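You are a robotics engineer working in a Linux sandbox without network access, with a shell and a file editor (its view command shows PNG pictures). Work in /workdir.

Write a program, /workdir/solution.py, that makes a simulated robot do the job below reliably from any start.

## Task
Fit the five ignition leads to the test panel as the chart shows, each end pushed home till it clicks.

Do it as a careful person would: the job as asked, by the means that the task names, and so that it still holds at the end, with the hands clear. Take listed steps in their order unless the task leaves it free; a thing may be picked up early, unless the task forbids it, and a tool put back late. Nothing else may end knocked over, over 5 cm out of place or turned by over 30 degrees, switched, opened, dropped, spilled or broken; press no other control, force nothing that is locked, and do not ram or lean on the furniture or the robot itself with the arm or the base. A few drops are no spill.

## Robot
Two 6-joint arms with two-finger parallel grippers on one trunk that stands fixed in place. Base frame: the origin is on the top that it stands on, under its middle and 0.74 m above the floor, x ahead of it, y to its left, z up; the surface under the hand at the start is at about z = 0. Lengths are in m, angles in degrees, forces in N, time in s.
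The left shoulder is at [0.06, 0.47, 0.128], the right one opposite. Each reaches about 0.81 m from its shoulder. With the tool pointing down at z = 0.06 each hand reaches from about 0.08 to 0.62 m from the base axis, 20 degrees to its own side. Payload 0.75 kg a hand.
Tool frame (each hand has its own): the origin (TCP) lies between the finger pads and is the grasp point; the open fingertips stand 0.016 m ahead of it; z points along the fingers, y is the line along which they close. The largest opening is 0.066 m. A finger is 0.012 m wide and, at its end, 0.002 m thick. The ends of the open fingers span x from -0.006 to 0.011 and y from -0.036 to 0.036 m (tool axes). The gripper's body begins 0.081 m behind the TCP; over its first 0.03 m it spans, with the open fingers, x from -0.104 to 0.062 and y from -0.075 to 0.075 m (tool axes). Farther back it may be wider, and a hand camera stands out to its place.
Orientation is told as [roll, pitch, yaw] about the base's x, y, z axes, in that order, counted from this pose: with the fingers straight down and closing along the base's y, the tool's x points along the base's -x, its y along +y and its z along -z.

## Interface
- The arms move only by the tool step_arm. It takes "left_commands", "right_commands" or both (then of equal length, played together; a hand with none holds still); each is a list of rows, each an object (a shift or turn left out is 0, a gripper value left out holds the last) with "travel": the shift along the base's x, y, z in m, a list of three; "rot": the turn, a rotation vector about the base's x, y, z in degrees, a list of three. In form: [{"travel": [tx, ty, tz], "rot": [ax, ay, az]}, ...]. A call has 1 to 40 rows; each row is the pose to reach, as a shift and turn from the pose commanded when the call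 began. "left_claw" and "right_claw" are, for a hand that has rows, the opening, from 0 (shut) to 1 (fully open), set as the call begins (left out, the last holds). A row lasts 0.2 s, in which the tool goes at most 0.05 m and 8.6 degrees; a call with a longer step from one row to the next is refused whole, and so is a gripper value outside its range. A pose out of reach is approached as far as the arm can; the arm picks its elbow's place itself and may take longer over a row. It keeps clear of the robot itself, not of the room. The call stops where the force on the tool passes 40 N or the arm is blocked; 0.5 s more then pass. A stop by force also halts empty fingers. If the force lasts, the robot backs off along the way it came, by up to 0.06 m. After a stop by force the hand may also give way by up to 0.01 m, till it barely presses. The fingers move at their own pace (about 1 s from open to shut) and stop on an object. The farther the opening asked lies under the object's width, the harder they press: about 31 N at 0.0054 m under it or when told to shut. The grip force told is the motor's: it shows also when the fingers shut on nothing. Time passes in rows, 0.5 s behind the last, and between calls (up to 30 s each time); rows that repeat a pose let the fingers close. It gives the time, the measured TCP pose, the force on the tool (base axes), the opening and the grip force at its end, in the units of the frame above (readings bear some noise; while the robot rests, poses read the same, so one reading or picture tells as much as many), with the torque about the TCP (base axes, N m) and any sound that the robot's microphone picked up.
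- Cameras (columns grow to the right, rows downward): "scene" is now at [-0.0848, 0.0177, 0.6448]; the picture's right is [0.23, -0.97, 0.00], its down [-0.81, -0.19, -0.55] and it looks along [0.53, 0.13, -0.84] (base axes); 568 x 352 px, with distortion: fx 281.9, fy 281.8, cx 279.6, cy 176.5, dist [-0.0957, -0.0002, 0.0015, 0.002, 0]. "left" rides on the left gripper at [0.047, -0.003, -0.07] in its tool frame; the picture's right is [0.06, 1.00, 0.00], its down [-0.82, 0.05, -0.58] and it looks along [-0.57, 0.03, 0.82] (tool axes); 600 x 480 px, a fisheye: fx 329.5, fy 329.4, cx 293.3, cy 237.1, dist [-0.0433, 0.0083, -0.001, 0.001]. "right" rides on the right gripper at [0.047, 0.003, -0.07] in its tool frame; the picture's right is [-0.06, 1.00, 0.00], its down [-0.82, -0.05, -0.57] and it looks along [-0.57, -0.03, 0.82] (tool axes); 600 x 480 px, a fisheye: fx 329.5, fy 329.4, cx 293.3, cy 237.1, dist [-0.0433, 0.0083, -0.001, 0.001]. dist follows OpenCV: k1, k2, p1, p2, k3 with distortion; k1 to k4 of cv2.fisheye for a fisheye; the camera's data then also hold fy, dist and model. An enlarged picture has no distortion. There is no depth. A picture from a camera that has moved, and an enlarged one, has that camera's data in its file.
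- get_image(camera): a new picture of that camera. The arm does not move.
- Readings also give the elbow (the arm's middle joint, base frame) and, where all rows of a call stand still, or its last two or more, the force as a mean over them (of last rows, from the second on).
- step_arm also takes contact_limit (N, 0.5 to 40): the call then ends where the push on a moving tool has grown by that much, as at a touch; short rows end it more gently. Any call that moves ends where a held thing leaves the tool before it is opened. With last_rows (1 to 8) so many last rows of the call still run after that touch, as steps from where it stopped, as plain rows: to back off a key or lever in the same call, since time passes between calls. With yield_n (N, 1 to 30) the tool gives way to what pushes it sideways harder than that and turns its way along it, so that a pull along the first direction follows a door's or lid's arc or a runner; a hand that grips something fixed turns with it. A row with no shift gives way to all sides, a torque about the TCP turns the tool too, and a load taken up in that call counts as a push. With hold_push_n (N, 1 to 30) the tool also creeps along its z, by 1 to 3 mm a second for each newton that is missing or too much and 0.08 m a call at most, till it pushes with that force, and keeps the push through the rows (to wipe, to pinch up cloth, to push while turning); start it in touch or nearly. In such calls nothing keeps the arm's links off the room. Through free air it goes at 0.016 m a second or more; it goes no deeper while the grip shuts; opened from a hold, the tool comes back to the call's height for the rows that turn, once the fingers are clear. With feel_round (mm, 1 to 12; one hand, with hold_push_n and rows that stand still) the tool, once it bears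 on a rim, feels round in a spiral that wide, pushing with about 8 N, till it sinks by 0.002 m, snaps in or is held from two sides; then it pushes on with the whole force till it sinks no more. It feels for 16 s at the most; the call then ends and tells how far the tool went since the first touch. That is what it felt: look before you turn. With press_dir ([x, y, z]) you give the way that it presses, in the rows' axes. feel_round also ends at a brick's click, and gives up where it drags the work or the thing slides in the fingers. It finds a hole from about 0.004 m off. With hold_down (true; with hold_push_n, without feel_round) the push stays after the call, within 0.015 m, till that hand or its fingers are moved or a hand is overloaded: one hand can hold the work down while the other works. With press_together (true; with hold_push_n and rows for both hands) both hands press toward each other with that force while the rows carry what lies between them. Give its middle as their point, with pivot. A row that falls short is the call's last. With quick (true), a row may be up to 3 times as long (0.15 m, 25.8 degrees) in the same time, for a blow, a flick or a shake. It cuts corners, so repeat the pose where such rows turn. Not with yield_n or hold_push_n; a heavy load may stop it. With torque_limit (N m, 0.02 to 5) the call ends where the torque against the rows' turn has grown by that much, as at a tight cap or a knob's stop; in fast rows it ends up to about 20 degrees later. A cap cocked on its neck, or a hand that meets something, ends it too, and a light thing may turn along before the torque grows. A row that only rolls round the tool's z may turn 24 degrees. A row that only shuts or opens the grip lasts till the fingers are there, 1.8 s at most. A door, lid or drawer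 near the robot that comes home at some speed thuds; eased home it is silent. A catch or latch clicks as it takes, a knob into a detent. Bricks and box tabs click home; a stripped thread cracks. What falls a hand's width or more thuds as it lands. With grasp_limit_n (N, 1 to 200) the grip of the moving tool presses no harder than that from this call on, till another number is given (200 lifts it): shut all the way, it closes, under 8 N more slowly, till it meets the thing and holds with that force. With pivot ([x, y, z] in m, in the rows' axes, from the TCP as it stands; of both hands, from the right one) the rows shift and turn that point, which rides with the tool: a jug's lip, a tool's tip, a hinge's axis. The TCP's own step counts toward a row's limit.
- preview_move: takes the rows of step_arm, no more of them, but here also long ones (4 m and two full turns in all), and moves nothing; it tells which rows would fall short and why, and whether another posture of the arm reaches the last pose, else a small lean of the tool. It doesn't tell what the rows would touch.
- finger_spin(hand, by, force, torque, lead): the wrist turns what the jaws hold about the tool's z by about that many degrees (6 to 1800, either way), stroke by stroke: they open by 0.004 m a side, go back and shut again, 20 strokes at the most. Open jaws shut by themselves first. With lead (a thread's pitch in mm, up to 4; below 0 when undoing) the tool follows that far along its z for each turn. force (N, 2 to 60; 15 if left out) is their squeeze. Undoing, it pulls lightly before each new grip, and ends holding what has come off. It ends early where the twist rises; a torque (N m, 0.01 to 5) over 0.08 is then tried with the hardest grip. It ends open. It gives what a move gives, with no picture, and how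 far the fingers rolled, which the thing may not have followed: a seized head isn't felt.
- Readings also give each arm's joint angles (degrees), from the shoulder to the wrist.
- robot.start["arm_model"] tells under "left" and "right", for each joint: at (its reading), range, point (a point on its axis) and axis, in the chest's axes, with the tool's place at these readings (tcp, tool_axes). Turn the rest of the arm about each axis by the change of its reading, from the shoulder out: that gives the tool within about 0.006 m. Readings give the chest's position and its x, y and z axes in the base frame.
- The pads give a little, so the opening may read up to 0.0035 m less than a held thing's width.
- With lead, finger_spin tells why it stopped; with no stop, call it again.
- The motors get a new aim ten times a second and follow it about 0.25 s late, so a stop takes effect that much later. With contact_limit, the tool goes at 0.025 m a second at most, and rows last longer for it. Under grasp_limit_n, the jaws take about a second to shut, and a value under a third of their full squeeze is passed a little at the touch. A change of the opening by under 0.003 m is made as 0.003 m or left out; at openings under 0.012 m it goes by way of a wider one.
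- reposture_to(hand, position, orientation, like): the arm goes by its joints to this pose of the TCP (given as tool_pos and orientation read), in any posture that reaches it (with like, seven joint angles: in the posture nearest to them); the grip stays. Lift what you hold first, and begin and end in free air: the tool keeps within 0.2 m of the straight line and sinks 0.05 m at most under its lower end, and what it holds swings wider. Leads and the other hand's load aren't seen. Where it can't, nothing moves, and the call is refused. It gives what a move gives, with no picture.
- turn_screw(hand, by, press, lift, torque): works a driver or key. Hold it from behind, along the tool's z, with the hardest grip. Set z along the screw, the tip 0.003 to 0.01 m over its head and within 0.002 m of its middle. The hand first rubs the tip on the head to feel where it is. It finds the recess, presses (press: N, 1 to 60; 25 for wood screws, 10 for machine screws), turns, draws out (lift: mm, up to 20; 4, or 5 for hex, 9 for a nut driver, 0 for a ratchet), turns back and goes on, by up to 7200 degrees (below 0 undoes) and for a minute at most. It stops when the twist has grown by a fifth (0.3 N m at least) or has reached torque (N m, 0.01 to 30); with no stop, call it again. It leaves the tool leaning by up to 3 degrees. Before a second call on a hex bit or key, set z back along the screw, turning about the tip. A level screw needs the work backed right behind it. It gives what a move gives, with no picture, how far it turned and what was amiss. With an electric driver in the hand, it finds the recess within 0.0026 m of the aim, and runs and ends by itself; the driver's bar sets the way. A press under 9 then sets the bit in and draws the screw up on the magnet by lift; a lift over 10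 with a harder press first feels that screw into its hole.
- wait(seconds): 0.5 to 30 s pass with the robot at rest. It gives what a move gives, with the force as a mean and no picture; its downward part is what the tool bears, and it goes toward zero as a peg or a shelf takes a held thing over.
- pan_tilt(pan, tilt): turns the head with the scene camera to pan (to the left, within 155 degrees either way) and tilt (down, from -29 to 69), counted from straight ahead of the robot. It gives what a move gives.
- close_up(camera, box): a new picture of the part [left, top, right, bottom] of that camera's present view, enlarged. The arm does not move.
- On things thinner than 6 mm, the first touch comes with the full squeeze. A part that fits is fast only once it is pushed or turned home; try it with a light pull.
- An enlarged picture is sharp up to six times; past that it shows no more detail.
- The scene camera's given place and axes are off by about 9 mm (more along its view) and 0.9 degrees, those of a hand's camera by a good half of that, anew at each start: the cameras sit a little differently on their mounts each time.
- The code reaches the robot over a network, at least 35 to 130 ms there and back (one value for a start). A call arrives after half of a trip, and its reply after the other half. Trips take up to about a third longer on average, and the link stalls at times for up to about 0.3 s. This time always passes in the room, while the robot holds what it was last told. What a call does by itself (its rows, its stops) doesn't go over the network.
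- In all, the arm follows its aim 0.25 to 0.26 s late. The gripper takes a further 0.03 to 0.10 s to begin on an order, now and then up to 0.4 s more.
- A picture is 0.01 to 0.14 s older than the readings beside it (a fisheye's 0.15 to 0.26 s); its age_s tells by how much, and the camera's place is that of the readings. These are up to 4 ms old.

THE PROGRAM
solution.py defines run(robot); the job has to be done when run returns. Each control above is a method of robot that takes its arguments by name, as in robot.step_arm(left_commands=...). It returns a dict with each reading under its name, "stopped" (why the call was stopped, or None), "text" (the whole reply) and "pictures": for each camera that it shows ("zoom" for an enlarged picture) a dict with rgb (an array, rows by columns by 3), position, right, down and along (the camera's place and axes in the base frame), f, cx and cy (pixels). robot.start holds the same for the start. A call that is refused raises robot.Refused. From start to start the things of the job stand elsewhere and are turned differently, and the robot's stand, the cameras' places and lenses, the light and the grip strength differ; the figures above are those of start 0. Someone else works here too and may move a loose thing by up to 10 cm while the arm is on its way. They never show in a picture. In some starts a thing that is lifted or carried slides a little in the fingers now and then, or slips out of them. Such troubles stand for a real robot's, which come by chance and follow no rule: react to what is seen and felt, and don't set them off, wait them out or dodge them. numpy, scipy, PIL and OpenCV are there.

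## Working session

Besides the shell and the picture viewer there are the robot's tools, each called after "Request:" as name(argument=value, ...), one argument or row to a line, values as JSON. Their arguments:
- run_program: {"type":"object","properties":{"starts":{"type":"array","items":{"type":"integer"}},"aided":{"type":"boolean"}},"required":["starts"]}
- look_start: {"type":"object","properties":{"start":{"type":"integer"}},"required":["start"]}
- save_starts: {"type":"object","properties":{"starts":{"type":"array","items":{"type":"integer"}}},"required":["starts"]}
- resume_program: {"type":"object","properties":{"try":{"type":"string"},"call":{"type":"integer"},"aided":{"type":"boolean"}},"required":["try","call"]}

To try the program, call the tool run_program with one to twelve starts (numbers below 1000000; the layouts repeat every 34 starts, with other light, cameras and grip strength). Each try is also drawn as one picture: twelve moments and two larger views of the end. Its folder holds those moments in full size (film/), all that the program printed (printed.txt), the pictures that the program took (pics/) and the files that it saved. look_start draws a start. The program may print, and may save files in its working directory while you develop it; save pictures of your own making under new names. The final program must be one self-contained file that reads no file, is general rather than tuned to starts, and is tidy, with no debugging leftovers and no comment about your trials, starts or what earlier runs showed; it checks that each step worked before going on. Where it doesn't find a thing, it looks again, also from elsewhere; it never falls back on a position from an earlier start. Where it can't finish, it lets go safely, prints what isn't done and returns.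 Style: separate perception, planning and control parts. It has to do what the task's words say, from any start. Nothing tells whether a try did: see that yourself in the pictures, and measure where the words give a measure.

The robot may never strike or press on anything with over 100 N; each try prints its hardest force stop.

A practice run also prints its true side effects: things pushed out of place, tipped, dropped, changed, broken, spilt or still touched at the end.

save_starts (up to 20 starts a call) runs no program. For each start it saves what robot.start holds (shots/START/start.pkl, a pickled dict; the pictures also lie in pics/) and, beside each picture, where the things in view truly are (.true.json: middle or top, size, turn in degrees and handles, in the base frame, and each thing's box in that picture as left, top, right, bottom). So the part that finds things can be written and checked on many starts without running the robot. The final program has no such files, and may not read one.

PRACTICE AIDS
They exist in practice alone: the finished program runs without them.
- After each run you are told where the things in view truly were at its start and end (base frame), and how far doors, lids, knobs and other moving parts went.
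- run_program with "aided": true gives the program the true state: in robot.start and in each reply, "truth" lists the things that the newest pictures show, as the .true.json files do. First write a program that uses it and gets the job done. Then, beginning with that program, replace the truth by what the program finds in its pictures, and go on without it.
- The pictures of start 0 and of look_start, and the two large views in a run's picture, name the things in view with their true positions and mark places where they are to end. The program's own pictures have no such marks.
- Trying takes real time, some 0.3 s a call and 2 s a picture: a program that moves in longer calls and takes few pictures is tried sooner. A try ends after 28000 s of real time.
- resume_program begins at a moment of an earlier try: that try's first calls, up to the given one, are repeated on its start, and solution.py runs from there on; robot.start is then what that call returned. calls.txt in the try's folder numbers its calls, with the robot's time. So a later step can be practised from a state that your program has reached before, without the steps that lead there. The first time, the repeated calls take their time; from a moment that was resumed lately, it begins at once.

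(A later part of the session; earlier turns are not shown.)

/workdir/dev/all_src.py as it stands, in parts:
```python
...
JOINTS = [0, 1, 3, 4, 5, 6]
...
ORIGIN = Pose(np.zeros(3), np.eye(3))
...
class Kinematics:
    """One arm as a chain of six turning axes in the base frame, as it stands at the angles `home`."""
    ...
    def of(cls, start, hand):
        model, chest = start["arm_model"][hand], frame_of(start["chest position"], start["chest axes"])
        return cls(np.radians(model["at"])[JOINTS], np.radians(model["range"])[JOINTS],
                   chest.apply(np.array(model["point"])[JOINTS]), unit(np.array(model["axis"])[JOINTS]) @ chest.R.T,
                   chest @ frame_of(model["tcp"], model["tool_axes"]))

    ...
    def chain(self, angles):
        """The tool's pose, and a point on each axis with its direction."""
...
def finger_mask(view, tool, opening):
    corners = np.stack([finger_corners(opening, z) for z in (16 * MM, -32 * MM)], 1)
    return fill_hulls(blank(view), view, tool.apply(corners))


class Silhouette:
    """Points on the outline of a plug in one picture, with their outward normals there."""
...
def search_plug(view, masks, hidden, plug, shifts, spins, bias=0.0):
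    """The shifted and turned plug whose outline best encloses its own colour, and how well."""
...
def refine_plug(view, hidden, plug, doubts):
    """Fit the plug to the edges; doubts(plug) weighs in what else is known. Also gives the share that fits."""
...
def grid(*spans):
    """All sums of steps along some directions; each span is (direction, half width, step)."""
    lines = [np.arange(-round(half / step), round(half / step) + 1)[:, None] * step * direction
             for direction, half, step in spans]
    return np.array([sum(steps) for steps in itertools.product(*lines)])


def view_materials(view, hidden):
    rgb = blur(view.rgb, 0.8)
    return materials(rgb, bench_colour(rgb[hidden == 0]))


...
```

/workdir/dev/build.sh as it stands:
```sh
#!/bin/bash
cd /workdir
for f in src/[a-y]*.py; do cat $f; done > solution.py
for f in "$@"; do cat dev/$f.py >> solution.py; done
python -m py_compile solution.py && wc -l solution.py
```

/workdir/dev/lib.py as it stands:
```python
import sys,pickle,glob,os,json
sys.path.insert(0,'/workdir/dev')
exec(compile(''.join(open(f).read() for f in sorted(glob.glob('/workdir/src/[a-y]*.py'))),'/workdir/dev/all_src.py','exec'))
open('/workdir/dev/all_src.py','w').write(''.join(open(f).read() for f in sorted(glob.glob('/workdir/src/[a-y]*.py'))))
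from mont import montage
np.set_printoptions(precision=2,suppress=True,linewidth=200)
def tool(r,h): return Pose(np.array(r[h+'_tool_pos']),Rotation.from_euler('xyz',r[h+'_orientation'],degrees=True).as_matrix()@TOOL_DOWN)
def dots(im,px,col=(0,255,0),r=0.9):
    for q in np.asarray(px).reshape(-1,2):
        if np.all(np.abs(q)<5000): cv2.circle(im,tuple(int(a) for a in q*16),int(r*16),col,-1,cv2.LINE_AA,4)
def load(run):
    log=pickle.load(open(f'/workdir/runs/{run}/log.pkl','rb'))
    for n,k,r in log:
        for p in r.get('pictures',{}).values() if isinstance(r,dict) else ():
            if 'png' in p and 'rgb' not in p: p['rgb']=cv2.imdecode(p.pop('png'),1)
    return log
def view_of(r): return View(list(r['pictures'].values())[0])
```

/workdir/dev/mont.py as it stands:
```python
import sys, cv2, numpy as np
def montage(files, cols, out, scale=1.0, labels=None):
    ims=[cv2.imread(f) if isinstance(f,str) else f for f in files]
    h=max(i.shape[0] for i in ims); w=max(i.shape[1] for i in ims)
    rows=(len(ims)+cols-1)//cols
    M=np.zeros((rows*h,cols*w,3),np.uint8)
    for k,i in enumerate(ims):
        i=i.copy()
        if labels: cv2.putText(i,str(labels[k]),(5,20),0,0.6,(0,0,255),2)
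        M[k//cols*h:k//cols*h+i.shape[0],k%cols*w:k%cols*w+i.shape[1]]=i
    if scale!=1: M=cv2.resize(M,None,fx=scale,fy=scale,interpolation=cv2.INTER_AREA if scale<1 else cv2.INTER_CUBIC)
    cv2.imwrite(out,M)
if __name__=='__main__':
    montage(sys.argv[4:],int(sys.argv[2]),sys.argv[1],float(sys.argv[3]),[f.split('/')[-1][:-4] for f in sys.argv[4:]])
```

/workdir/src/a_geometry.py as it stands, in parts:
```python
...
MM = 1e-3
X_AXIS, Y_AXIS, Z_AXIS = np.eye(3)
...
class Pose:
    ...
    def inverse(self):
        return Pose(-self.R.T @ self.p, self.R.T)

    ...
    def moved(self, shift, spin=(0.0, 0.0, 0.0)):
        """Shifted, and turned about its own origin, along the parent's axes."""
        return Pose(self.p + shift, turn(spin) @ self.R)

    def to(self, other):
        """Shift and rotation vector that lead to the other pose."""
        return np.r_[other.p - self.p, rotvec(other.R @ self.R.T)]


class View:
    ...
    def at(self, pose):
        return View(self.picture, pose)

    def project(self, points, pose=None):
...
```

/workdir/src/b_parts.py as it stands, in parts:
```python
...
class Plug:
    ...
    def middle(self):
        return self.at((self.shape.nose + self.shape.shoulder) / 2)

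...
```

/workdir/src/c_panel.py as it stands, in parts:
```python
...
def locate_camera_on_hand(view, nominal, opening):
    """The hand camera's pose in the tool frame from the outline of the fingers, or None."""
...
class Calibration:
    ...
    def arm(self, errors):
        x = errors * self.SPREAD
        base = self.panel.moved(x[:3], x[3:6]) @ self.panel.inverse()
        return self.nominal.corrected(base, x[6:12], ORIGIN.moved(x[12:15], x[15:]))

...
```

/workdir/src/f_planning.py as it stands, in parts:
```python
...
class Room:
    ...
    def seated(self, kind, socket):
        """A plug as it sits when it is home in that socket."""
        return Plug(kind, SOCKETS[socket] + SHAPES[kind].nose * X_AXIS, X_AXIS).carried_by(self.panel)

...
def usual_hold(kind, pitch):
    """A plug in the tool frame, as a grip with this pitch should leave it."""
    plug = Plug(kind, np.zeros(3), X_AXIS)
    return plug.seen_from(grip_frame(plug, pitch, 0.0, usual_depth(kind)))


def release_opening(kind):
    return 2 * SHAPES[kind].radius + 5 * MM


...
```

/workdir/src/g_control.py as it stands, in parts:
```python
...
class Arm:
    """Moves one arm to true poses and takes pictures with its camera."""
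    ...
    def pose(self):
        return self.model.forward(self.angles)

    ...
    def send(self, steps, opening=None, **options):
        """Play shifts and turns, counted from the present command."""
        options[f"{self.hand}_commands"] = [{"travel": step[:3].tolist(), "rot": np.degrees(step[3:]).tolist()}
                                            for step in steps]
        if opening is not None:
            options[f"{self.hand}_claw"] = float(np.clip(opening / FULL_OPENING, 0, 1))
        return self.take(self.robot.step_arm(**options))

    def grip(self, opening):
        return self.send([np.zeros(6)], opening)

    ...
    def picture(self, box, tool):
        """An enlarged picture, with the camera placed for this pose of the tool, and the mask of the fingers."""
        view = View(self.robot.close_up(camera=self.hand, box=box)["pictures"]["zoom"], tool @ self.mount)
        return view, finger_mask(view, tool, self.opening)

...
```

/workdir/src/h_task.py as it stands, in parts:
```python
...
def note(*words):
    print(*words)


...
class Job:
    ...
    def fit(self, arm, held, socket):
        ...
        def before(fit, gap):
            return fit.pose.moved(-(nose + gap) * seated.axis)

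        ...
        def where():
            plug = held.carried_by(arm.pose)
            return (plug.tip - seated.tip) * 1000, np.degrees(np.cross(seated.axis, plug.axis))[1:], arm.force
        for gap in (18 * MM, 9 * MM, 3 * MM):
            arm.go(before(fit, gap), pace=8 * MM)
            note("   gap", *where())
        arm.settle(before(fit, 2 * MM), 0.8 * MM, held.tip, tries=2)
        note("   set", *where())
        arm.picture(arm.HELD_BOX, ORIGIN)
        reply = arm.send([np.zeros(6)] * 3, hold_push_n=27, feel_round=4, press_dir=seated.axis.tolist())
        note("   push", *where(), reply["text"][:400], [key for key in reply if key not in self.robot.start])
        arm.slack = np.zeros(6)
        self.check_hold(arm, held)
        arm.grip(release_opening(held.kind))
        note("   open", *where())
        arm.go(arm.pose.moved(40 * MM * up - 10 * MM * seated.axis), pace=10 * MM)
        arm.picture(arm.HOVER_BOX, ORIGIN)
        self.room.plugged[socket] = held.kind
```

```bash
cd /workdir && head -12 runs/011_start0/printed.txt; cat > dev/last.py <<'E'
import sys; sys.path.insert(0,'/workdir/dev')
from lib import *
run=sys.argv[1]; log=load(run)
idx=[int(a) for a in sys.argv[2].split(',')] if len(sys.argv)>2 else None
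P=[(i,r) for i,(n,k,r) in enumerate(log) if r.get('pictures')]
P=[p for p in P if p[0] in idx] if idx and idx[0]>=0 else P[(idx[0] if idx else -6):]
montage([view_of(r).rgb[:,:,::-1].copy() for i,r in P],int(sys.argv[3]) if len(sys.argv)>3 else 3,'view/m1.png',float(sys.argv[4]) if len(sys.argv)>4 else 0.8,[i for i,r in P])
E
python dev/last.py 011_start0 -6; python - <<'E'
import sys; sys.path.insert(0,'/workdir/dev')
from lib import *
log=load('011_start0')
print(log[-2][2]['text'][300:]); print(log[-3][2]['clock'] if 'clock' in log[-3][2] else log[-4][2]['clock'])
E
```

```text
panel [ 0.4 -0.1  0. ] 0.7972975020888392 ['1', '2', '3', '4', 'white', 'yellow', 'green', 'blue', 'middle', 'coil']
left mount [ 3.8 -3.5 -6.8]
  sighted ['1', '2', '3', '4', 'white', 'green', 'blue'] [ -1.6 -16.1   2.4] [ 0.  0. -0.]
  sighted ['1', '2', '3', '4', 'white', 'yellow', 'green', 'blue', 'middle', 'coil'] [-0.1 -0.1 -0.1] [-0. -0. -0.]
  sighted ['3', '4', 'white', 'green', 'blue', 'middle', 'coil'] [-1.1  0.2  0. ] [-0.1  0.1  0.1]
  sighted ['2', '3', '4', 'white', 'yellow', 'green', 'blue', 'middle', 'coil'] [ 0.6 -0.8 -0.4] [-0. -0.  0.]
  sighted ['1', '2', '3', '4', 'yellow', 'green', 'blue', 'middle'] [ 0.2 -0.1  0.1] [-0. -0.  0.]
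  errors [ 0.2  0.9  0.4  0.1  0.3  0.2 -0.8 -0.1 -0.4  1.   0.1 -0.7  0.   0.3 -0.4  0.4 -0.6  0.2]
right mount [ 1.7 -2.9 -0.8]
  sighted ['1', '2', '3', '4', 'white', 'yellow', 'green', 'blue', 'middle', 'coil'] [ -2.9 -16.6  -2.9] [-0.1 -0.   0.1]
  sighted ['1', '2', '3', '4', 'white', 'yellow', 'green', 'blue', 'middle', 'coil'] [-0.9  0.3  0.3] [-0.  0.  0.]
  sighted ['1', '2', '3', '4', 'green', 'blue', 'middle'] [ 0.1 -0.  -0.1] [-0. -0.  0.]
eft_elbow: [-0.034, 0.473, 0.419]
right_tool_pos: [0.4004, -0.1525, 0.0783]
right_orientation: [-2.2, -23.1, 3.0]
right_wrist_force: [-12.8, -6.3, -1.1]
right_mean force: [-12.07, -1.84, -0.89]
right_ft_torque: [-0.01, 0.21, -0.03]
right_opening: 0.0128
right_finger_force: 31.0
right_joint angles: [50.8, 17.4, 0.0, 99.3, -23.8, 51.5, 61.2]
right_elbow: [0.1519, -0.3571, 0.397]
right joints allow a turn about the tool's z of: [110.0, -230.0]
the right tool went since the first touch: [0.002, -0.0005, 0.0009]
chest position: [-0.0, 0.0002, 0.1282]
chest axes: [[1.0, 0.0, 0.0], [0.0, 1.0, 0.0], [0.0, 0.0, 1.0]]
head pan, tilt: [-0.1, 60.0]
88.5
```

View /workdir/view/m1.png

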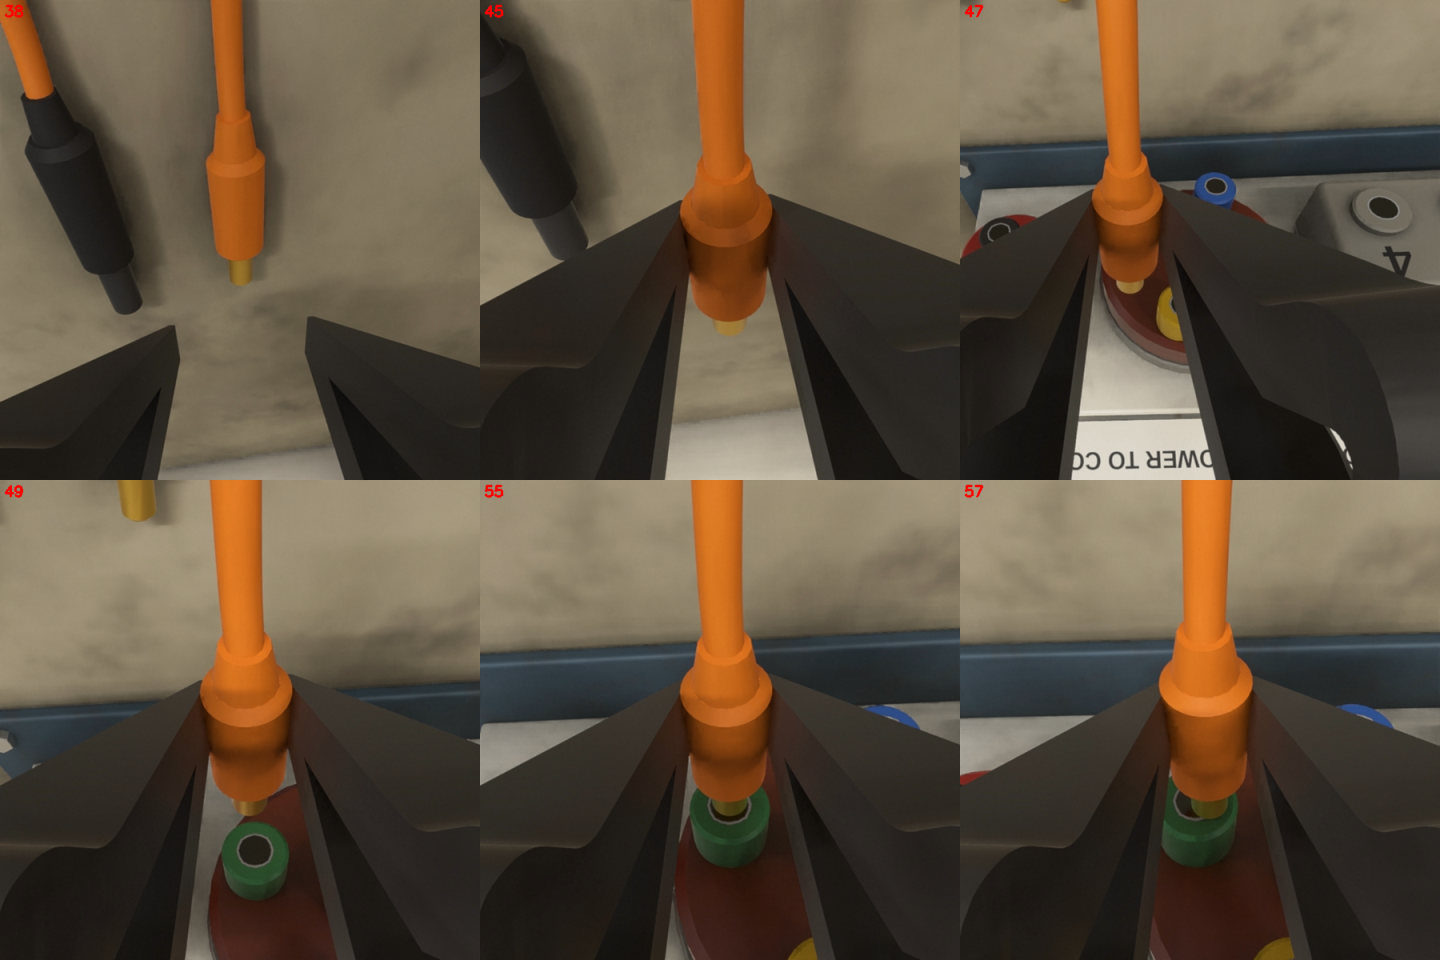

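```bash
cd /workdir && python - <<'E'
s=open('src/h_task.py').read()
old=s[s.index('        reply = arm.send([np.zeros(6)] * 3, hold_push_n'):s.index('        arm.grip(release_opening(held.kind))')]
new='''        goal = before(fit, 2 * MM)
        for k in range(18):
            goal = goal.moved(3 * MM * seated.axis)
            miss = arm.pose.to(goal)
            step = np.r_[3 * MM * seated.axis, 0, 0, 0]
            reply = arm.send([step, step])
            extra = [(key, reply[key]) for key in reply if key not in self.robot.start and "mean" not in key and "allow" not in key]
            note("   push", *where(), arm.opening, extra, reply["stopped"])
            if k % 3 == 1:
                arm.picture(arm.HELD_BOX, ORIGIN)
            if reply["stopped"] or arm.force @ seated.axis < -32:
                break
        arm.picture(arm.HELD_BOX, ORIGIN)
        back = np.r_[-(arm.force @ seated.axis + 4) / -1500 * seated.axis, 0, 0, 0]
        arm.send([back / 2, back, back])
        note("   back", *where())
        arm.slack = np.zeros(6)
'''
s=s.replace(old,new)
open('src/h_task.py','w').write(s)
E
dev/build.sh e8 logproxy
```

```text
1499 solution.py
```

Request:
run_program(
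  starts=[0],
  aided=true,
)

```text
start 0: the program ran to its end; ended at 127 s after 89 calls; force stops 1, the hardest at 40 N; side effects: ign lead3 b is still touched; picture: runs/012_start0/film.png
truly, at the start (base frame, m): orange plug lead middle [0.218, 0.046, 0.003]; orange tower plug middle [0.3, 0.136, 0.008], turned -52.0 degrees; spark plug boot middle [0.326, 0.103, 0.009], turned -52.0 degrees; orange plug lead middle [0.237, 0.258, 0.003]; orange tower plug middle [0.358, 0.281, 0.008], turned -89.0 degrees; spark plug boot middle [0.359, 0.239, 0.009], turned -89.0 degrees; orange plug lead middle [0.298, 0.442, 0.003]; orange tower plug middle [0.417, 0.413, 0.008], turned -113.0 degrees; spark plug boot middle [0.401, 0.375, 0.009], turned -113.0 degrees; orange plug lead middle [0.413, -0.412, 0.003]; orange tower plug middle [0.535, -0.426, 0.008], turned -106.0 degrees; spark plug boot middle [0.524, -0.466, 0.009], turned -106.0 degrees; grey coil lead middle [0.226, -0.186, 0.003]; grey tower plug middle [0.346, -0.175, 0.008], turned -95.0 degrees; grey tower plug middle [0.343, -0.217, 0.008], turned -95.0 degrees
truly, at the end (base frame, m): orange plug lead middle [0.218, 0.046, 0.003]; orange tower plug middle [0.3, 0.136, 0.008], turned -52.0 degrees; spark plug boot middle [0.326, 0.103, 0.009], turned -52.0 degrees; orange plug lead middle [0.237, 0.258, 0.003]; orange tower plug middle [0.358, 0.281, 0.008], turned -89.0 degrees; spark plug boot middle [0.359, 0.239, 0.009], turned -89.0 degrees; orange plug lead middle [0.298, 0.442, 0.003]; orange tower plug middle [0.417, 0.413, 0.008], turned -113.0 degrees; spark plug boot middle [0.401, 0.375, 0.009], turned -113.0 degrees; orange plug lead middle [0.291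, -0.19, 0.034]; orange tower plug middle [0.421, -0.154, 0.067], turned -89.0 degrees; spark plug boot middle [0.368, -0.313, 0.043], turned -134.0 degrees; grey coil lead middle [0.226, -0.186, 0.003]; grey tower plug middle [0.346, -0.175, 0.008], turned -95.0 degrees; grey tower plug middle [0.343, -0.217, 0.008], turned -95.0 degrees; ball bearing middle [0.305, -0.735, 0.007], turned -90.0 degrees
 -0.1]
  held [-1.  -0.3 -0.3] [ 0.3 -1.7  0.5]
  sighted ['4', 'blue'] [-0.6 -0.4  0.6] [-0.6 -0.3  0.5]
  held [-0.1  0.   0.1] [-0.  -0.2 -0. ]
  fit green 0 0.0
   gap [-31.2   0.3   0.2] [ 0.  -0.2] [-3.4 -4.1 -0.3]
   gap [-24.1   0.4   0.5] [ 0.1 -0.1] [-4. -5. -1.]
   gap [-16.8  -0.1  -0.2] [ 0.1 -0.2] [-1.8 -2.8  0.4]
   set [-15.6  -0.5  -0.6] [-0.   0.4] [-3.3 -5.2 -1.1]
   push [-12.1  -1.    0.2] [-0.1  0.5] [-3.9 -5.  -1. ] 0.0134 [] None
   push [-10.2   0.    0. ] [-0.2  0.6] [-5.1 -3.7 -0.3] 0.0134 [] None
   push [-9.5  0.2 -0.5] [-0.   0.4] [-8.2 -6.1  1.7] 0.0134 [] None
   push [-9.   0.4 -0.5] [0.3 0.2] [-11.4 -10.    2.1] 0.0134 [] None
   push [-5.8  0.5 -0.6] [0.3 0.5] [-9.3 -5.6  2.6] 0.0134 [] None
   push [-4.3  0.7 -1. ] [0.3 0.2] [-13.9  -9.7   2.8] 0.0134 [] None
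   push [-3.4  0.7 -2. ] [0.6 0.2] [-15.4 -11.6   4.5] 0.0134 [] None
   push [-3.   0.5 -3. ] [1. 0.] [-20. -14.   6.] 0.0132 [] None
   push [-2.6  0.4 -3.7] [ 1.3 -0. ] [-24.1 -17.9   9.1] 0.013 [] None
   push [-2.3  0.3 -4.1] [ 1.5 -0.2] [-26.8 -19.4  10.7] 0.013 [] None
   push [-2.   0.4 -4.3] [ 1.8 -0.3] [-28.7 -22.2  12.2] 0.0128 [] None
   push [-1.9  0.1 -4.3] [ 2.  -0.4] [1.8 2.  3.9] 0.0128 [('stops so far', '1, the hardest at 40 N'), ('stopped in row 2 (right hand)', 'the force on the tool passed its limit at 40 N (the readings are from after the stop); the commanded pose is now the measured one')] stopped in row 2 (right hand): the force on the tool passed its limit at 40 N (the readings are from after the stop); the commanded pose is now the measured one
   back [-1.9  0.1 -4.2] [ 2.  -0.4] [-6.8 -6.   3.6]
   open [-1.8  0.1 -3.9] [ 1.9 -0.4] [2.2 2.8 0.8]
9 plugs [2, 3, 8, 14]
right boot 4 [ 400.9 -322.9    8.5] -42.47199408108126
  lying [-3.2  3.2  0.8] -0.7809963512027309 [ 369.  -293.4    9.3]
  grip 26 0 0.044 0.027000000000000003 0.0
  down [-1.  -0.   1.2] [-0.2  1.4  5.4]
  shut 0.0145 [-0.6 -0.   1.2]
Traceback (most recent call last):
  File "solution.py", line 1496, in run
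    try: _run(_P)
         ~~~~^^^^
  File "solution.py", line 1476, in run
    held=job.pick(arm,g,costs); job.fit(arm,held,socket)
  File "solution.py", line 1404, in pick
    return self.check_hold(arm, grip.plug.seen_from(grip.pose))
           ~~~~~~~~~~~~~~~^^^^^^^^^^^^^^^^^^^^^^^^^^^^^^^^^^^^^
  File "solution.py", line 1411, in check_hold
    raise Setback("the plug is not seen between the fingers")
<run_path>.Setback: the plug is not seen between the fingers
```

```bash
cd /workdir; tail -n +16 runs/012_start0/printed.txt
```

```text
10 plugs [2, 3, 3, 5, 7]
right orange green [ 571.2 -419.3    7.5] -16.004287899908192
  lying [-6.   1.8  2.4] 0.8244058855688081 [ 539.3 -410.     9.9]
  lying [-0.1  0.2  0.1] 0.06550556699795607 [ 539.2 -409.8   10. ]
  grip 26 0 0.031 0.025 0.0
  down [-1.2  0.3 -0.4] [-1.   1.1  5.4]
  shut 0.0134 [-0.9 -1.8 -0.1]
  held [-1.  -0.3 -0.3] [ 0.3 -1.7  0.5]
  sighted ['4', 'blue'] [-0.6 -0.4  0.6] [-0.6 -0.3  0.5]
  held [-0.1  0.   0.1] [-0.  -0.2 -0. ]
  fit green 0 0.0
   gap [-31.2   0.3   0.2] [ 0.  -0.2] [-3.4 -4.1 -0.3]
   gap [-24.1   0.4   0.5] [ 0.1 -0.1] [-4. -5. -1.]
   gap [-16.8  -0.1  -0.2] [ 0.1 -0.2] [-1.8 -2.8  0.4]
   set [-15.6  -0.5  -0.6] [-0.   0.4] [-3.3 -5.2 -1.1]
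   push [-12.1  -1.    0.2] [-0.1  0.5] [-3.9 -5.  -1. ] 0.0134 [] None
   push [-10.2   0.    0. ] [-0.2  0.6] [-5.1 -3.7 -0.3] 0.0134 [] None
   push [-9.5  0.2 -0.5] [-0.   0.4] [-8.2 -6.1  1.7] 0.0134 [] None
   push [-9.   0.4 -0.5] [0.3 0.2] [-11.4 -10.    2.1] 0.0134 [] None
   push [-5.8  0.5 -0.6] [0.3 0.5] [-9.3 -5.6  2.6] 0.0134 [] None
   push [-4.3  0.7 -1. ] [0.3 0.2] [-13.9  -9.7   2.8] 0.0134 [] None
   push [-3.4  0.7 -2. ] [0.6 0.2] [-15.4 -11.6   4.5] 0.0134 [] None
   push [-3.   0.5 -3. ] [1. 0.] [-20. -14.   6.] 0.0132 [] None
   push [-2.6  0.4 -3.7] [ 1.3 -0. ] [-24.1 -17.9   9.1] 0.013 [] None
   push [-2.3  0.3 -4.1] [ 1.5 -0.2] [-26.8 -19.4  10.7] 0.013 [] None
   push [-2.   0.4 -4.3] [ 1.8 -0.3] [-28.7 -22.2  12.2] 0.0128 [] None
   push [-1.9  0.1 -4.3] [ 2.  -0.4] [1.8 2.  3.9] 0.0128 [('stops so far', '1, the hardest at 40 N'), ('stopped in row 2 (right hand)', 'the force on the tool passed its limit at 40 N (the readings are from after the stop); the commanded pose is now the measured one')] stopped in row 2 (right hand): the force on the tool passed its limit at 40 N (the readings are from after the stop); the commanded pose is now the measured one
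   back [-1.9  0.1 -4.2] [ 2.  -0.4] [-6.8 -6.   3.6]
   open [-1.8  0.1 -3.9] [ 1.9 -0.4] [2.2 2.8 0.8]
9 plugs [2, 3, 8, 14]
right boot 4 [ 400.9 -322.9    8.5] -42.47199408108126
  lying [-3.2  3.2  0.8] -0.7809963512027309 [ 369.  -293.4    9.3]
  grip 26 0 0.044 0.027000000000000003 0.0
  down [-1.  -0.   1.2] [-0.2  1.4  5.4]
  shut 0.0145 [-0.6 -0.   1.2]
Traceback (most recent call last):
  File "solution.py", line 1496, in run
    try: _run(_P)
         ~~~~^^^^
  File "solution.py", line 1476, in run
    held=job.pick(arm,g,costs); job.fit(arm,held,socket)
  File "solution.py", line 1404, in pick
    return self.check_hold(arm, grip.plug.seen_from(grip.pose))
           ~~~~~~~~~~~~~~~^^^^^^^^^^^^^^^^^^^^^^^^^^^^^^^^^^^^^
  File "solution.py", line 1411, in check_hold
    raise Setback("the plug is not seen between the fingers")
<run_path>.Setback: the plug is not seen between the fingers
```

```bash
cd /workdir && python dev/last.py 012_start0 -12 4 0.75; python - <<'E'
import sys; sys.path.insert(0,'/workdir/dev')
from lib import *
log=load('012_start0')
for i,(n,k,r) in enumerate(log):
    if 'click' in r['text'] or 'sound' in r['text']: print(i,r['text'])
print([t for t in log[0][2]['truth'] if not t['name'].endswith(('plug','boot','lead'))])
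for i in (76,77,78,79,80): print(i,log[i][0],[t for t in log[i][2].get('truth',[]) if 'tower plug' in t['name'] and t['centre'][2]>0.03])
E
```

```text
[]
76 step_arm [{'name': 'orange tower plug', 'centre': [0.421, -0.154, 0.067], 'size': [0.015, 0.015, 0.042], 'yaw': -89.0, 'tilt': 93, 'foot_top_z': [0.056, 0.077]}]
77 step_arm [{'name': 'orange tower plug', 'centre': [0.421, -0.154, 0.067], 'size': [0.015, 0.015, 0.042], 'yaw': -89.0, 'tilt': 93, 'foot_top_z': [0.056, 0.077]}]
78 close_up [{'name': 'orange tower plug', 'centre': [0.421, -0.154, 0.067], 'size': [0.015, 0.015, 0.042], 'yaw': -89.0, 'tilt': 93, 'foot_top_z': [0.056, 0.077]}]
79 close_up [{'name': 'orange tower plug', 'centre': [0.421, -0.154, 0.067], 'size': [0.015, 0.015, 0.042], 'yaw': -89.0, 'tilt': 93, 'foot_top_z': [0.056, 0.077]}]
80 step_arm [{'name': 'orange tower plug', 'centre': [0.421, -0.154, 0.067], 'size': [0.015, 0.015, 0.042], 'yaw': -89.0, 'tilt': 93, 'foot_top_z': [0.056, 0.077]}]
```

View /workdir/view/m1.png

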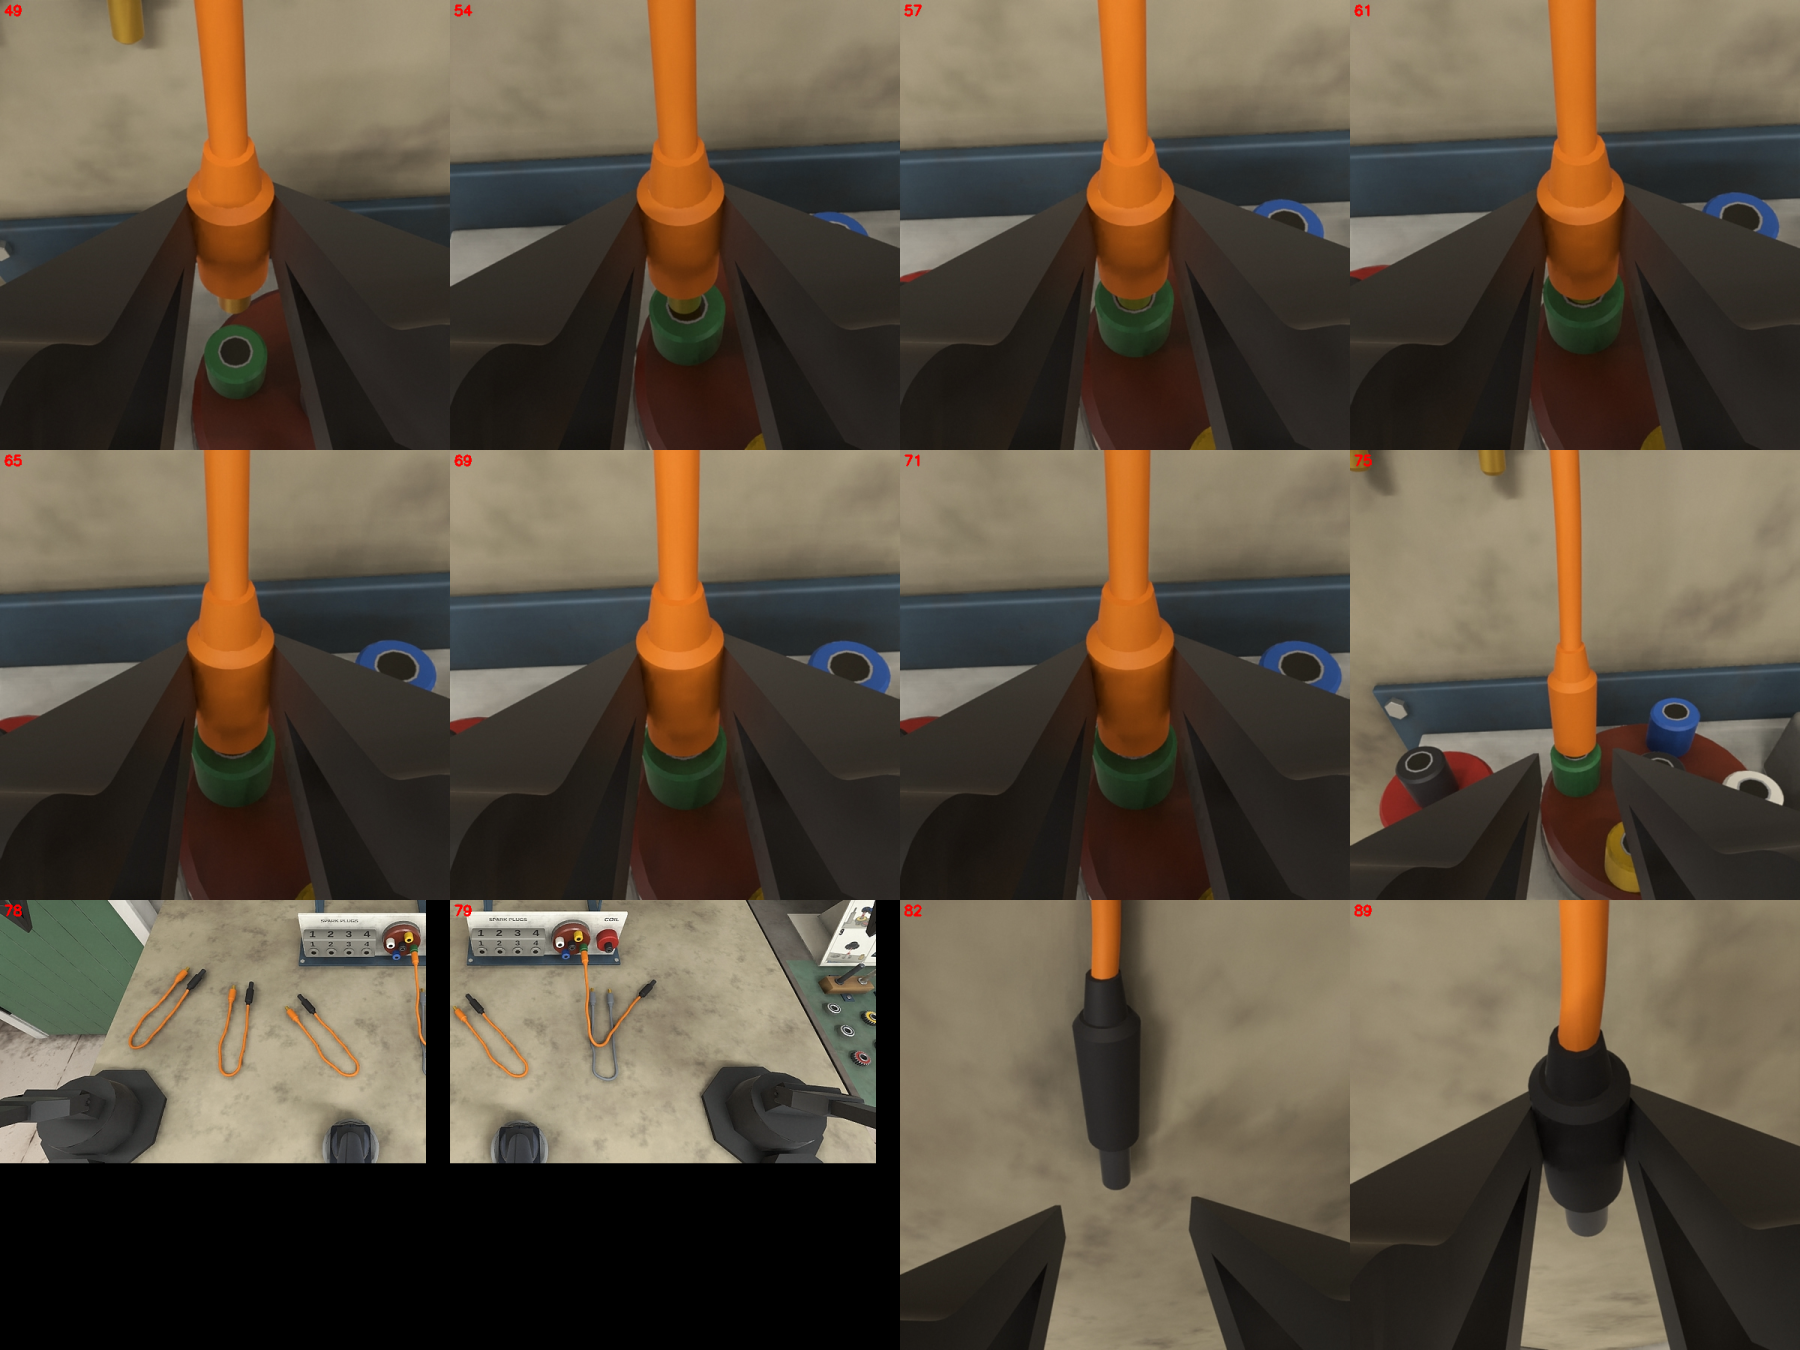

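```bash
cd /workdir && cat > dev/s1.py <<'E'
import sys; sys.path.insert(0,'/workdir/dev')
from lib import *
log=load(sys.argv[1]); S=log[0][2]; h=sys.argv[2]; K=Kinematics.of(S,h)
a,b=int(sys.argv[3]),int(sys.argv[4])
cmd=None; rows=[]
for i in range(a,b):
    n,k,r=log[i]
    if n!='step_arm': continue
    T=tool(r,h); q=K.inverse(T,np.radians(r[h+'_joint angles'])[JOINTS])
    row=k[h+'_commands'][-1]
    cmd=T.moved([0,0,0.008]) if cmd is None else cmd.moved(row['travel'],np.radians(row['rot']))
    u=K.inverse(cmd,q); _,P,A=K.chain(q); J=np.c_[np.cross(A,T.p-P),A].T
    w=np.r_[r.get(h+'_mean force',r[h+'_wrist_force']),r[h+'_ft_torque']]
    rows.append((u-q,J.T@w)); print(i,'lag',np.degrees(u-q),'tau',J.T@w,'w',w)
L=np.array([r[0] for r in rows]); Tq=np.array([r[1] for r in rows])
for j in range(6):
    p=np.polyfit(L[:,j],Tq[:,j],1); print(j,'K %.0f'%-p[0],'rms %.2f'%np.std(np.polyval(p,L[:,j])-Tq[:,j]))
E
python dev/s1.py 012_start0 right 53 70
```

```text
53 lag [-0.   -0.68 -0.68  0.46  1.24 -0.73] tau [-0.63  0.61  2.12  0.2   1.    0.01] w [-3.3  -5.2  -1.1   0.22 -0.04  0.09]
55 lag [ 0.05 -0.6  -0.68  0.57  1.17 -0.64] tau [-0.4   0.59  2.16  0.2   1.04 -0.01] w [-3.9  -5.   -1.    0.15 -0.11  0.08]
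56 lag [-0.2  -0.58 -0.78  0.78  1.19 -0.84] tau [ 0.41  0.25  1.86  0.34  0.89 -0.02] w [-5.1  -3.7  -0.3   0.11 -0.16  0.07]
58 lag [-0.41 -0.49 -0.93  0.66  1.   -1.16] tau [ 0.52 -0.47  2.45  0.47  1.54  0.02] w [-8.2  -6.1   1.7   0.1  -0.16  0.03]
59 lag [-0.65 -0.39 -0.96  0.44  0.55 -1.39] tau [ 0.15 -0.34  3.99  0.58  2.57  0.02] w [-11.4  -10.     2.1    0.03  -0.15  -0.01]
60 lag [-0.6  -0.43 -0.88  0.35  0.46 -0.89] tau [ 0.89 -0.51  2.62  0.66  1.9   0.03] w [-9.3  -5.6   2.6  -0.16  0.09 -0.1 ]
62 lag [-0.78 -0.34 -1.11  0.43  0.49 -1.43] tau [ 0.94 -0.62  4.17  0.88  2.71  0.08] w [-13.9   -9.7    2.8    0.05  -0.16  -0.06]
63 lag [-0.92 -0.3  -1.24  0.22  0.3  -1.45] tau [ 0.74 -1.24  4.44  0.83  3.17  0.08] w [-15.4  -11.6    4.5    0.02  -0.14  -0.07]
64 lag [-1.11 -0.26 -1.36 -0.01 -0.1  -1.58] tau [ 1.3  -1.6   5.58  1.22  4.04  0.1 ] w [-20.   -14.     6.    -0.01  -0.06  -0.11]
66 lag [-1.29 -0.12 -1.6  -0.21 -0.3  -1.64] tau [ 1.16 -2.62  6.52  1.31  5.15  0.12] w [-24.1  -17.9    9.1   -0.1    0.03  -0.17]
67 lag [-1.55  0.02 -1.84 -0.24 -0.57 -2.07] tau [ 1.44 -3.21  6.94  1.53  5.63  0.17] w [-26.8  -19.4   10.7   -0.06   0.07  -0.21]
68 lag [-1.73  0.24 -2.08 -0.48 -0.78 -2.18] tau [ 1.06 -3.7   7.56  1.47  6.3   0.16] w [-28.7  -22.2   12.2   -0.09   0.09  -0.21]
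0 K 55 rms 0.32
1 K 302 rms 0.28
2 K 247 rms 0.46
3 K 64 rms 0.18
4 K 153 rms 0.31
5 K 7 rms 0.02
```

```bash
cd /workdir && cat > dev/e9.py <<'E'
np.set_printoptions(precision=1,suppress=True,linewidth=200)
def run(robot):
    print(list(robot.start)[-6:], 'arm_model' in robot.start)
    import os; print(os.getcwd(), os.path.exists('/workdir/runs/012_start0/log.pkl'))
    p0=np.array(robot.start['right_tool_pos'])
    def show(r): print((np.array(r['right_tool_pos'])-p0)*1000, r['right_orientation'], r.get('right_mean force'), r['right_ft_torque'], r['clock'], [(k,r[k]) for k in r if k not in robot.start and 'mean' not in k], r['stopped'])
    for f in (10,15,20,25,28):
        show(robot.step_arm(right_commands=[{}]*15,hold_push_n=f,press_dir=[1,0,0],yield_n=2))
    robot.close_up(camera='right',box=[170,80,430,340])
E
dev/build.sh e9 logproxy
```

```text
1492 solution.py
```

Request:
resume_program(
  try="012_start0",
  call=58,
  aided=true,
)

```text
start 0: the program ran to its end; ended at 108 s after 6 calls; force stops 0; side effects: ign lead3 a is still touched; picture: runs/013_start0/film.png
truly, at the start (base frame, m): orange plug lead middle [0.218, 0.046, 0.003]; orange tower plug middle [0.3, 0.136, 0.008], turned -52.0 degrees; spark plug boot middle [0.326, 0.103, 0.009], turned -52.0 degrees; orange plug lead middle [0.237, 0.258, 0.003]; orange tower plug middle [0.358, 0.281, 0.008], turned -89.0 degrees; spark plug boot middle [0.359, 0.239, 0.009], turned -89.0 degrees; orange plug lead middle [0.298, 0.442, 0.003]; orange tower plug middle [0.417, 0.413, 0.008], turned -113.0 degrees; spark plug boot middle [0.401, 0.375, 0.009], turned -113.0 degrees; orange plug lead middle [0.413, -0.412, 0.003]; orange tower plug middle [0.535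, -0.426, 0.008], turned -106.0 degrees; spark plug boot middle [0.524, -0.466, 0.009], turned -106.0 degrees; grey coil lead middle [0.226, -0.186, 0.003]; grey tower plug middle [0.346, -0.175, 0.008], turned -95.0 degrees; grey tower plug middle [0.343, -0.217, 0.008], turned -95.0 degrees
truly, at the end (base frame, m): orange plug lead middle [0.218, 0.046, 0.003]; orange tower plug middle [0.3, 0.136, 0.008], turned -52.0 degrees; spark plug boot middle [0.326, 0.103, 0.009], turned -52.0 degrees; orange plug lead middle [0.237, 0.258, 0.003]; orange tower plug middle [0.358, 0.281, 0.008], turned -89.0 degrees; spark plug boot middle [0.359, 0.239, 0.009], turned -89.0 degrees; orange plug lead middle [0.298, 0.442, 0.003]; orange tower plug middle [0.417, 0.413, 0.008], turned -113.0 degrees; spark plug boot middle [0.401, 0.375, 0.009], turned -113.0 degrees; orange plug lead middle [0.292, -0.19, 0.027]; orange tower plug middle [0.424, -0.154, 0.067], turned -88.0 degrees; spark plug boot middle [0.368, -0.313, 0.008], turned -135.0 degrees; grey coil lead middle [0.226, -0.186, 0.003]; grey tower plug middle [0.346, -0.175, 0.008], turned -95.0 degrees; grey tower plug middle [0.343, -0.217, 0.008], turned -95.0 degrees
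['chest position', 'chest axes', 'head pan, tilt', 'truth', 'pictures', 'arm_model'] True
/workdir/runs/013_start0 True
[5.6 0.1 0.2] [-1.8, -23.2, 2.1] [-11.56, -7.15, 2.98] [-0.11, 0.0, -0.11] 93.2 [] None
[10.3 -0.2 -0.5] [-1.8, -22.5, 2.9] [-17.12, -7.77, 3.56] [-0.19, 0.13, -0.16] 96.8 [('heard', 'snap')] None
[10.6 -0.3 -0.3] [-1.8, -21.4, 3.4] [-23.05, -7.51, 4.41] [-0.24, 0.24, -0.27] 100.4 [] None
[10.8 -0.3 -0.3] [-1.6, -20.5, 3.9] [-28.81, -7.62, 4.12] [-0.15, 0.2, -0.32] 104.0 [] None
[11.8 -0.3 -0.2] [-1.7, -20.0, 4.6] [-32.5, -7.87, 1.49] [-0.36, 0.35, -0.4] 107.6 [] None
```

```bash
cd /workdir && cat > dev/logproxy.py <<'E'


import pickle as _pickle, traceback as _tb, time as _time
np.set_printoptions(precision=1,suppress=True,linewidth=200)
class _Proxy:
    def __init__(s,robot):
        s._r=robot; s.Refused=robot.Refused; s.start=robot.start; s.log=[('start',{},s._pack(robot.start))]; s.inside=0
    def _pack(s,r):
        r=dict(r); r['pictures']={c:{k:v for k,v in p.items() if k!='rgb'} for c,p in r.get('pictures',{}).items()}
        return r
    def __getattr__(s,name):
        def f(**k):
            t=_time.time(); r=getattr(s._r,name)(**k); s.inside+=_time.time()-t; s.log.append((name,k,s._pack(r)))
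            if len(s.log)%40==0: _pickle.dump(s.log,open('log.pkl','wb'))
            return r
        return f
_run=run
_P=None
_LINES=open('notes.txt','w',buffering=1)
def note(*words):
    print('[%d]'%(len(_P.log)-1),*[round(w,4) if isinstance(w,float) else w for w in words],file=_LINES)
def run(robot):
    global _P
    _P=_Proxy(robot); t=_time.time()
    try: _run(_P)
    except Exception:
        print(_tb.format_exc()[-700:]); note(_tb.format_exc())
    finally:
        _pickle.dump(_P.log,open('log.pkl','wb')); print('real %.0f s, in calls %.0f s, cpu %.0f s'%(_time.time()-t,_P.inside,_time.process_time()))
E
python - <<'E'
s=open('/workdir/dev/lib.py').read()
old=s[s.index('def load(run)'):s.index('def view_of')]
new='''class _Pic(dict):
    def __missing__(s,k):
        if k=='rgb': return np.ascontiguousarray(cv2.imread(s['file'])[:,:,::-1])
        raise KeyError(k)
def load(run):
    log=pickle.load(open(f'/workdir/runs/{run}/log.pkl','rb'))
    for i,(n,k,r) in enumerate(log):
        for c,p in list(r.get('pictures',{}).items()):
            f=f'/workdir/runs/{run}/pics/{i:03d}_{c}.png'
            if os.path.exists(f): r['pictures'][c]=_Pic(p,file=f)
            elif 'png' in p: p['rgb']=cv2.imdecode(p.pop('png'),1)
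    return log
class End(BaseException): pass
class Replay:
    class Refused(Exception): pass
    def __init__(s,run,stop=None): s.log=load(run); s.start=s.log[0][2]; s.i=0; s.stop=stop or len(s.log)-1
    def __getattr__(s,name):
        def f(**k):
            if s.i>=s.stop: raise End()
            s.i+=1; n,kk,r=s.log[s.i]
            if n!=name: print('DIVERGED at',s.i,n,name); raise End()
            return r
        return f
def show_plug(view,hidden,*plugs):
    im=view.rgb[:,:,::-1].copy()
    for p,c in zip(plugs,((0,0,255),(0,255,0),(255,255,0))):
        if p is not None: dots(im,view.project(Silhouette(view,p,hidden).points),c,0.7)
    return im
'''
open('/workdir/dev/lib.py','w').write(s.replace(old,new))
E
cat > dev/t6.py <<'E'
import sys; sys.path.insert(0,'/workdir/dev')
from lib import *
import lib
log=load('012_start0'); old=pickle.load(open('runs/012_start0/log.pkl','rb'))
print(np.abs(cv2.imdecode(old[89][2]['pictures']['zoom']['png'],1).astype(int)-log[89][2]['pictures']['zoom']['rgb']).mean())
print([t for t in log[89][2]['truth'] if 'boot' in t['name']], log[88][2]['right_opening'])
arm=Arm(Replay('012_start0'),'right')
i=[i for i,(n,k,r) in enumerate(log) if k.get('camera')=='right'][0]
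arm.mount=locate_camera_on_hand(view_of(log[i][2]),arm.mount,0.036)
V=view_of(log[89][2]).at(arm.mount); hid=finger_mask(V,ORIGIN,0.0145); g=usual_hold('boot',26)
masks=view_materials(V,hid)
plug, s0 = search_plug(V, masks, hid, g, grid((X_AXIS, 12 * MM, 1.5 * MM), (Z_AXIS, 9 * MM, 1.5 * MM)), grid((Y_AXIS, 0.36, 0.09)), bias=3)
p2,share=refine_plug(V,hid,plug,lambda p: [p.middle[1] / (0.3 * MM), p.axis[1] / 0.01])
print(s0,share,(plug.middle-g.middle)*1000,np.degrees(np.cross(g.axis,plug.axis)),(p2.middle-g.middle)*1000,np.degrees(np.cross(g.axis,p2.axis)))
montage([show_plug(V,hid,g,plug,p2),(masks['boot']*255).astype(np.uint8)[...,None].repeat(3,2)],2,'view/m1.png')
E
python dev/t6.py
```

```text
0.0
[{'name': 'spark plug boot', 'centre': [0.326, 0.103, 0.009], 'size': [0.017, 0.017, 0.058], 'yaw': -52.0, 'tilt': 90, 'foot_top_z': [0.0, 0.017]}, {'name': 'spark plug boot', 'centre': [0.359, 0.239, 0.009], 'size': [0.017, 0.017, 0.058], 'yaw': -89.0, 'tilt': 90, 'foot_top_z': [0.0, 0.017]}, {'name': 'spark plug boot', 'centre': [0.401, 0.375, 0.009], 'size': [0.017, 0.017, 0.058], 'yaw': -113.0, 'tilt': 90, 'foot_top_z': [0.0, 0.017]}, {'name': 'spark plug boot', 'centre': [0.368, -0.313, 0.043], 'size': [0.017, 0.017, 0.058], 'yaw': -134.0, 'tilt': 89, 'foot_top_z': [0.032, 0.055]}] 0.0145
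0.5488910174195308 0.0 [-12.    0.    7.5] [ 0.   15.28  0.  ] [ 0.11  0.05 -5.37] [-0.01 16.62 -0.02]
```

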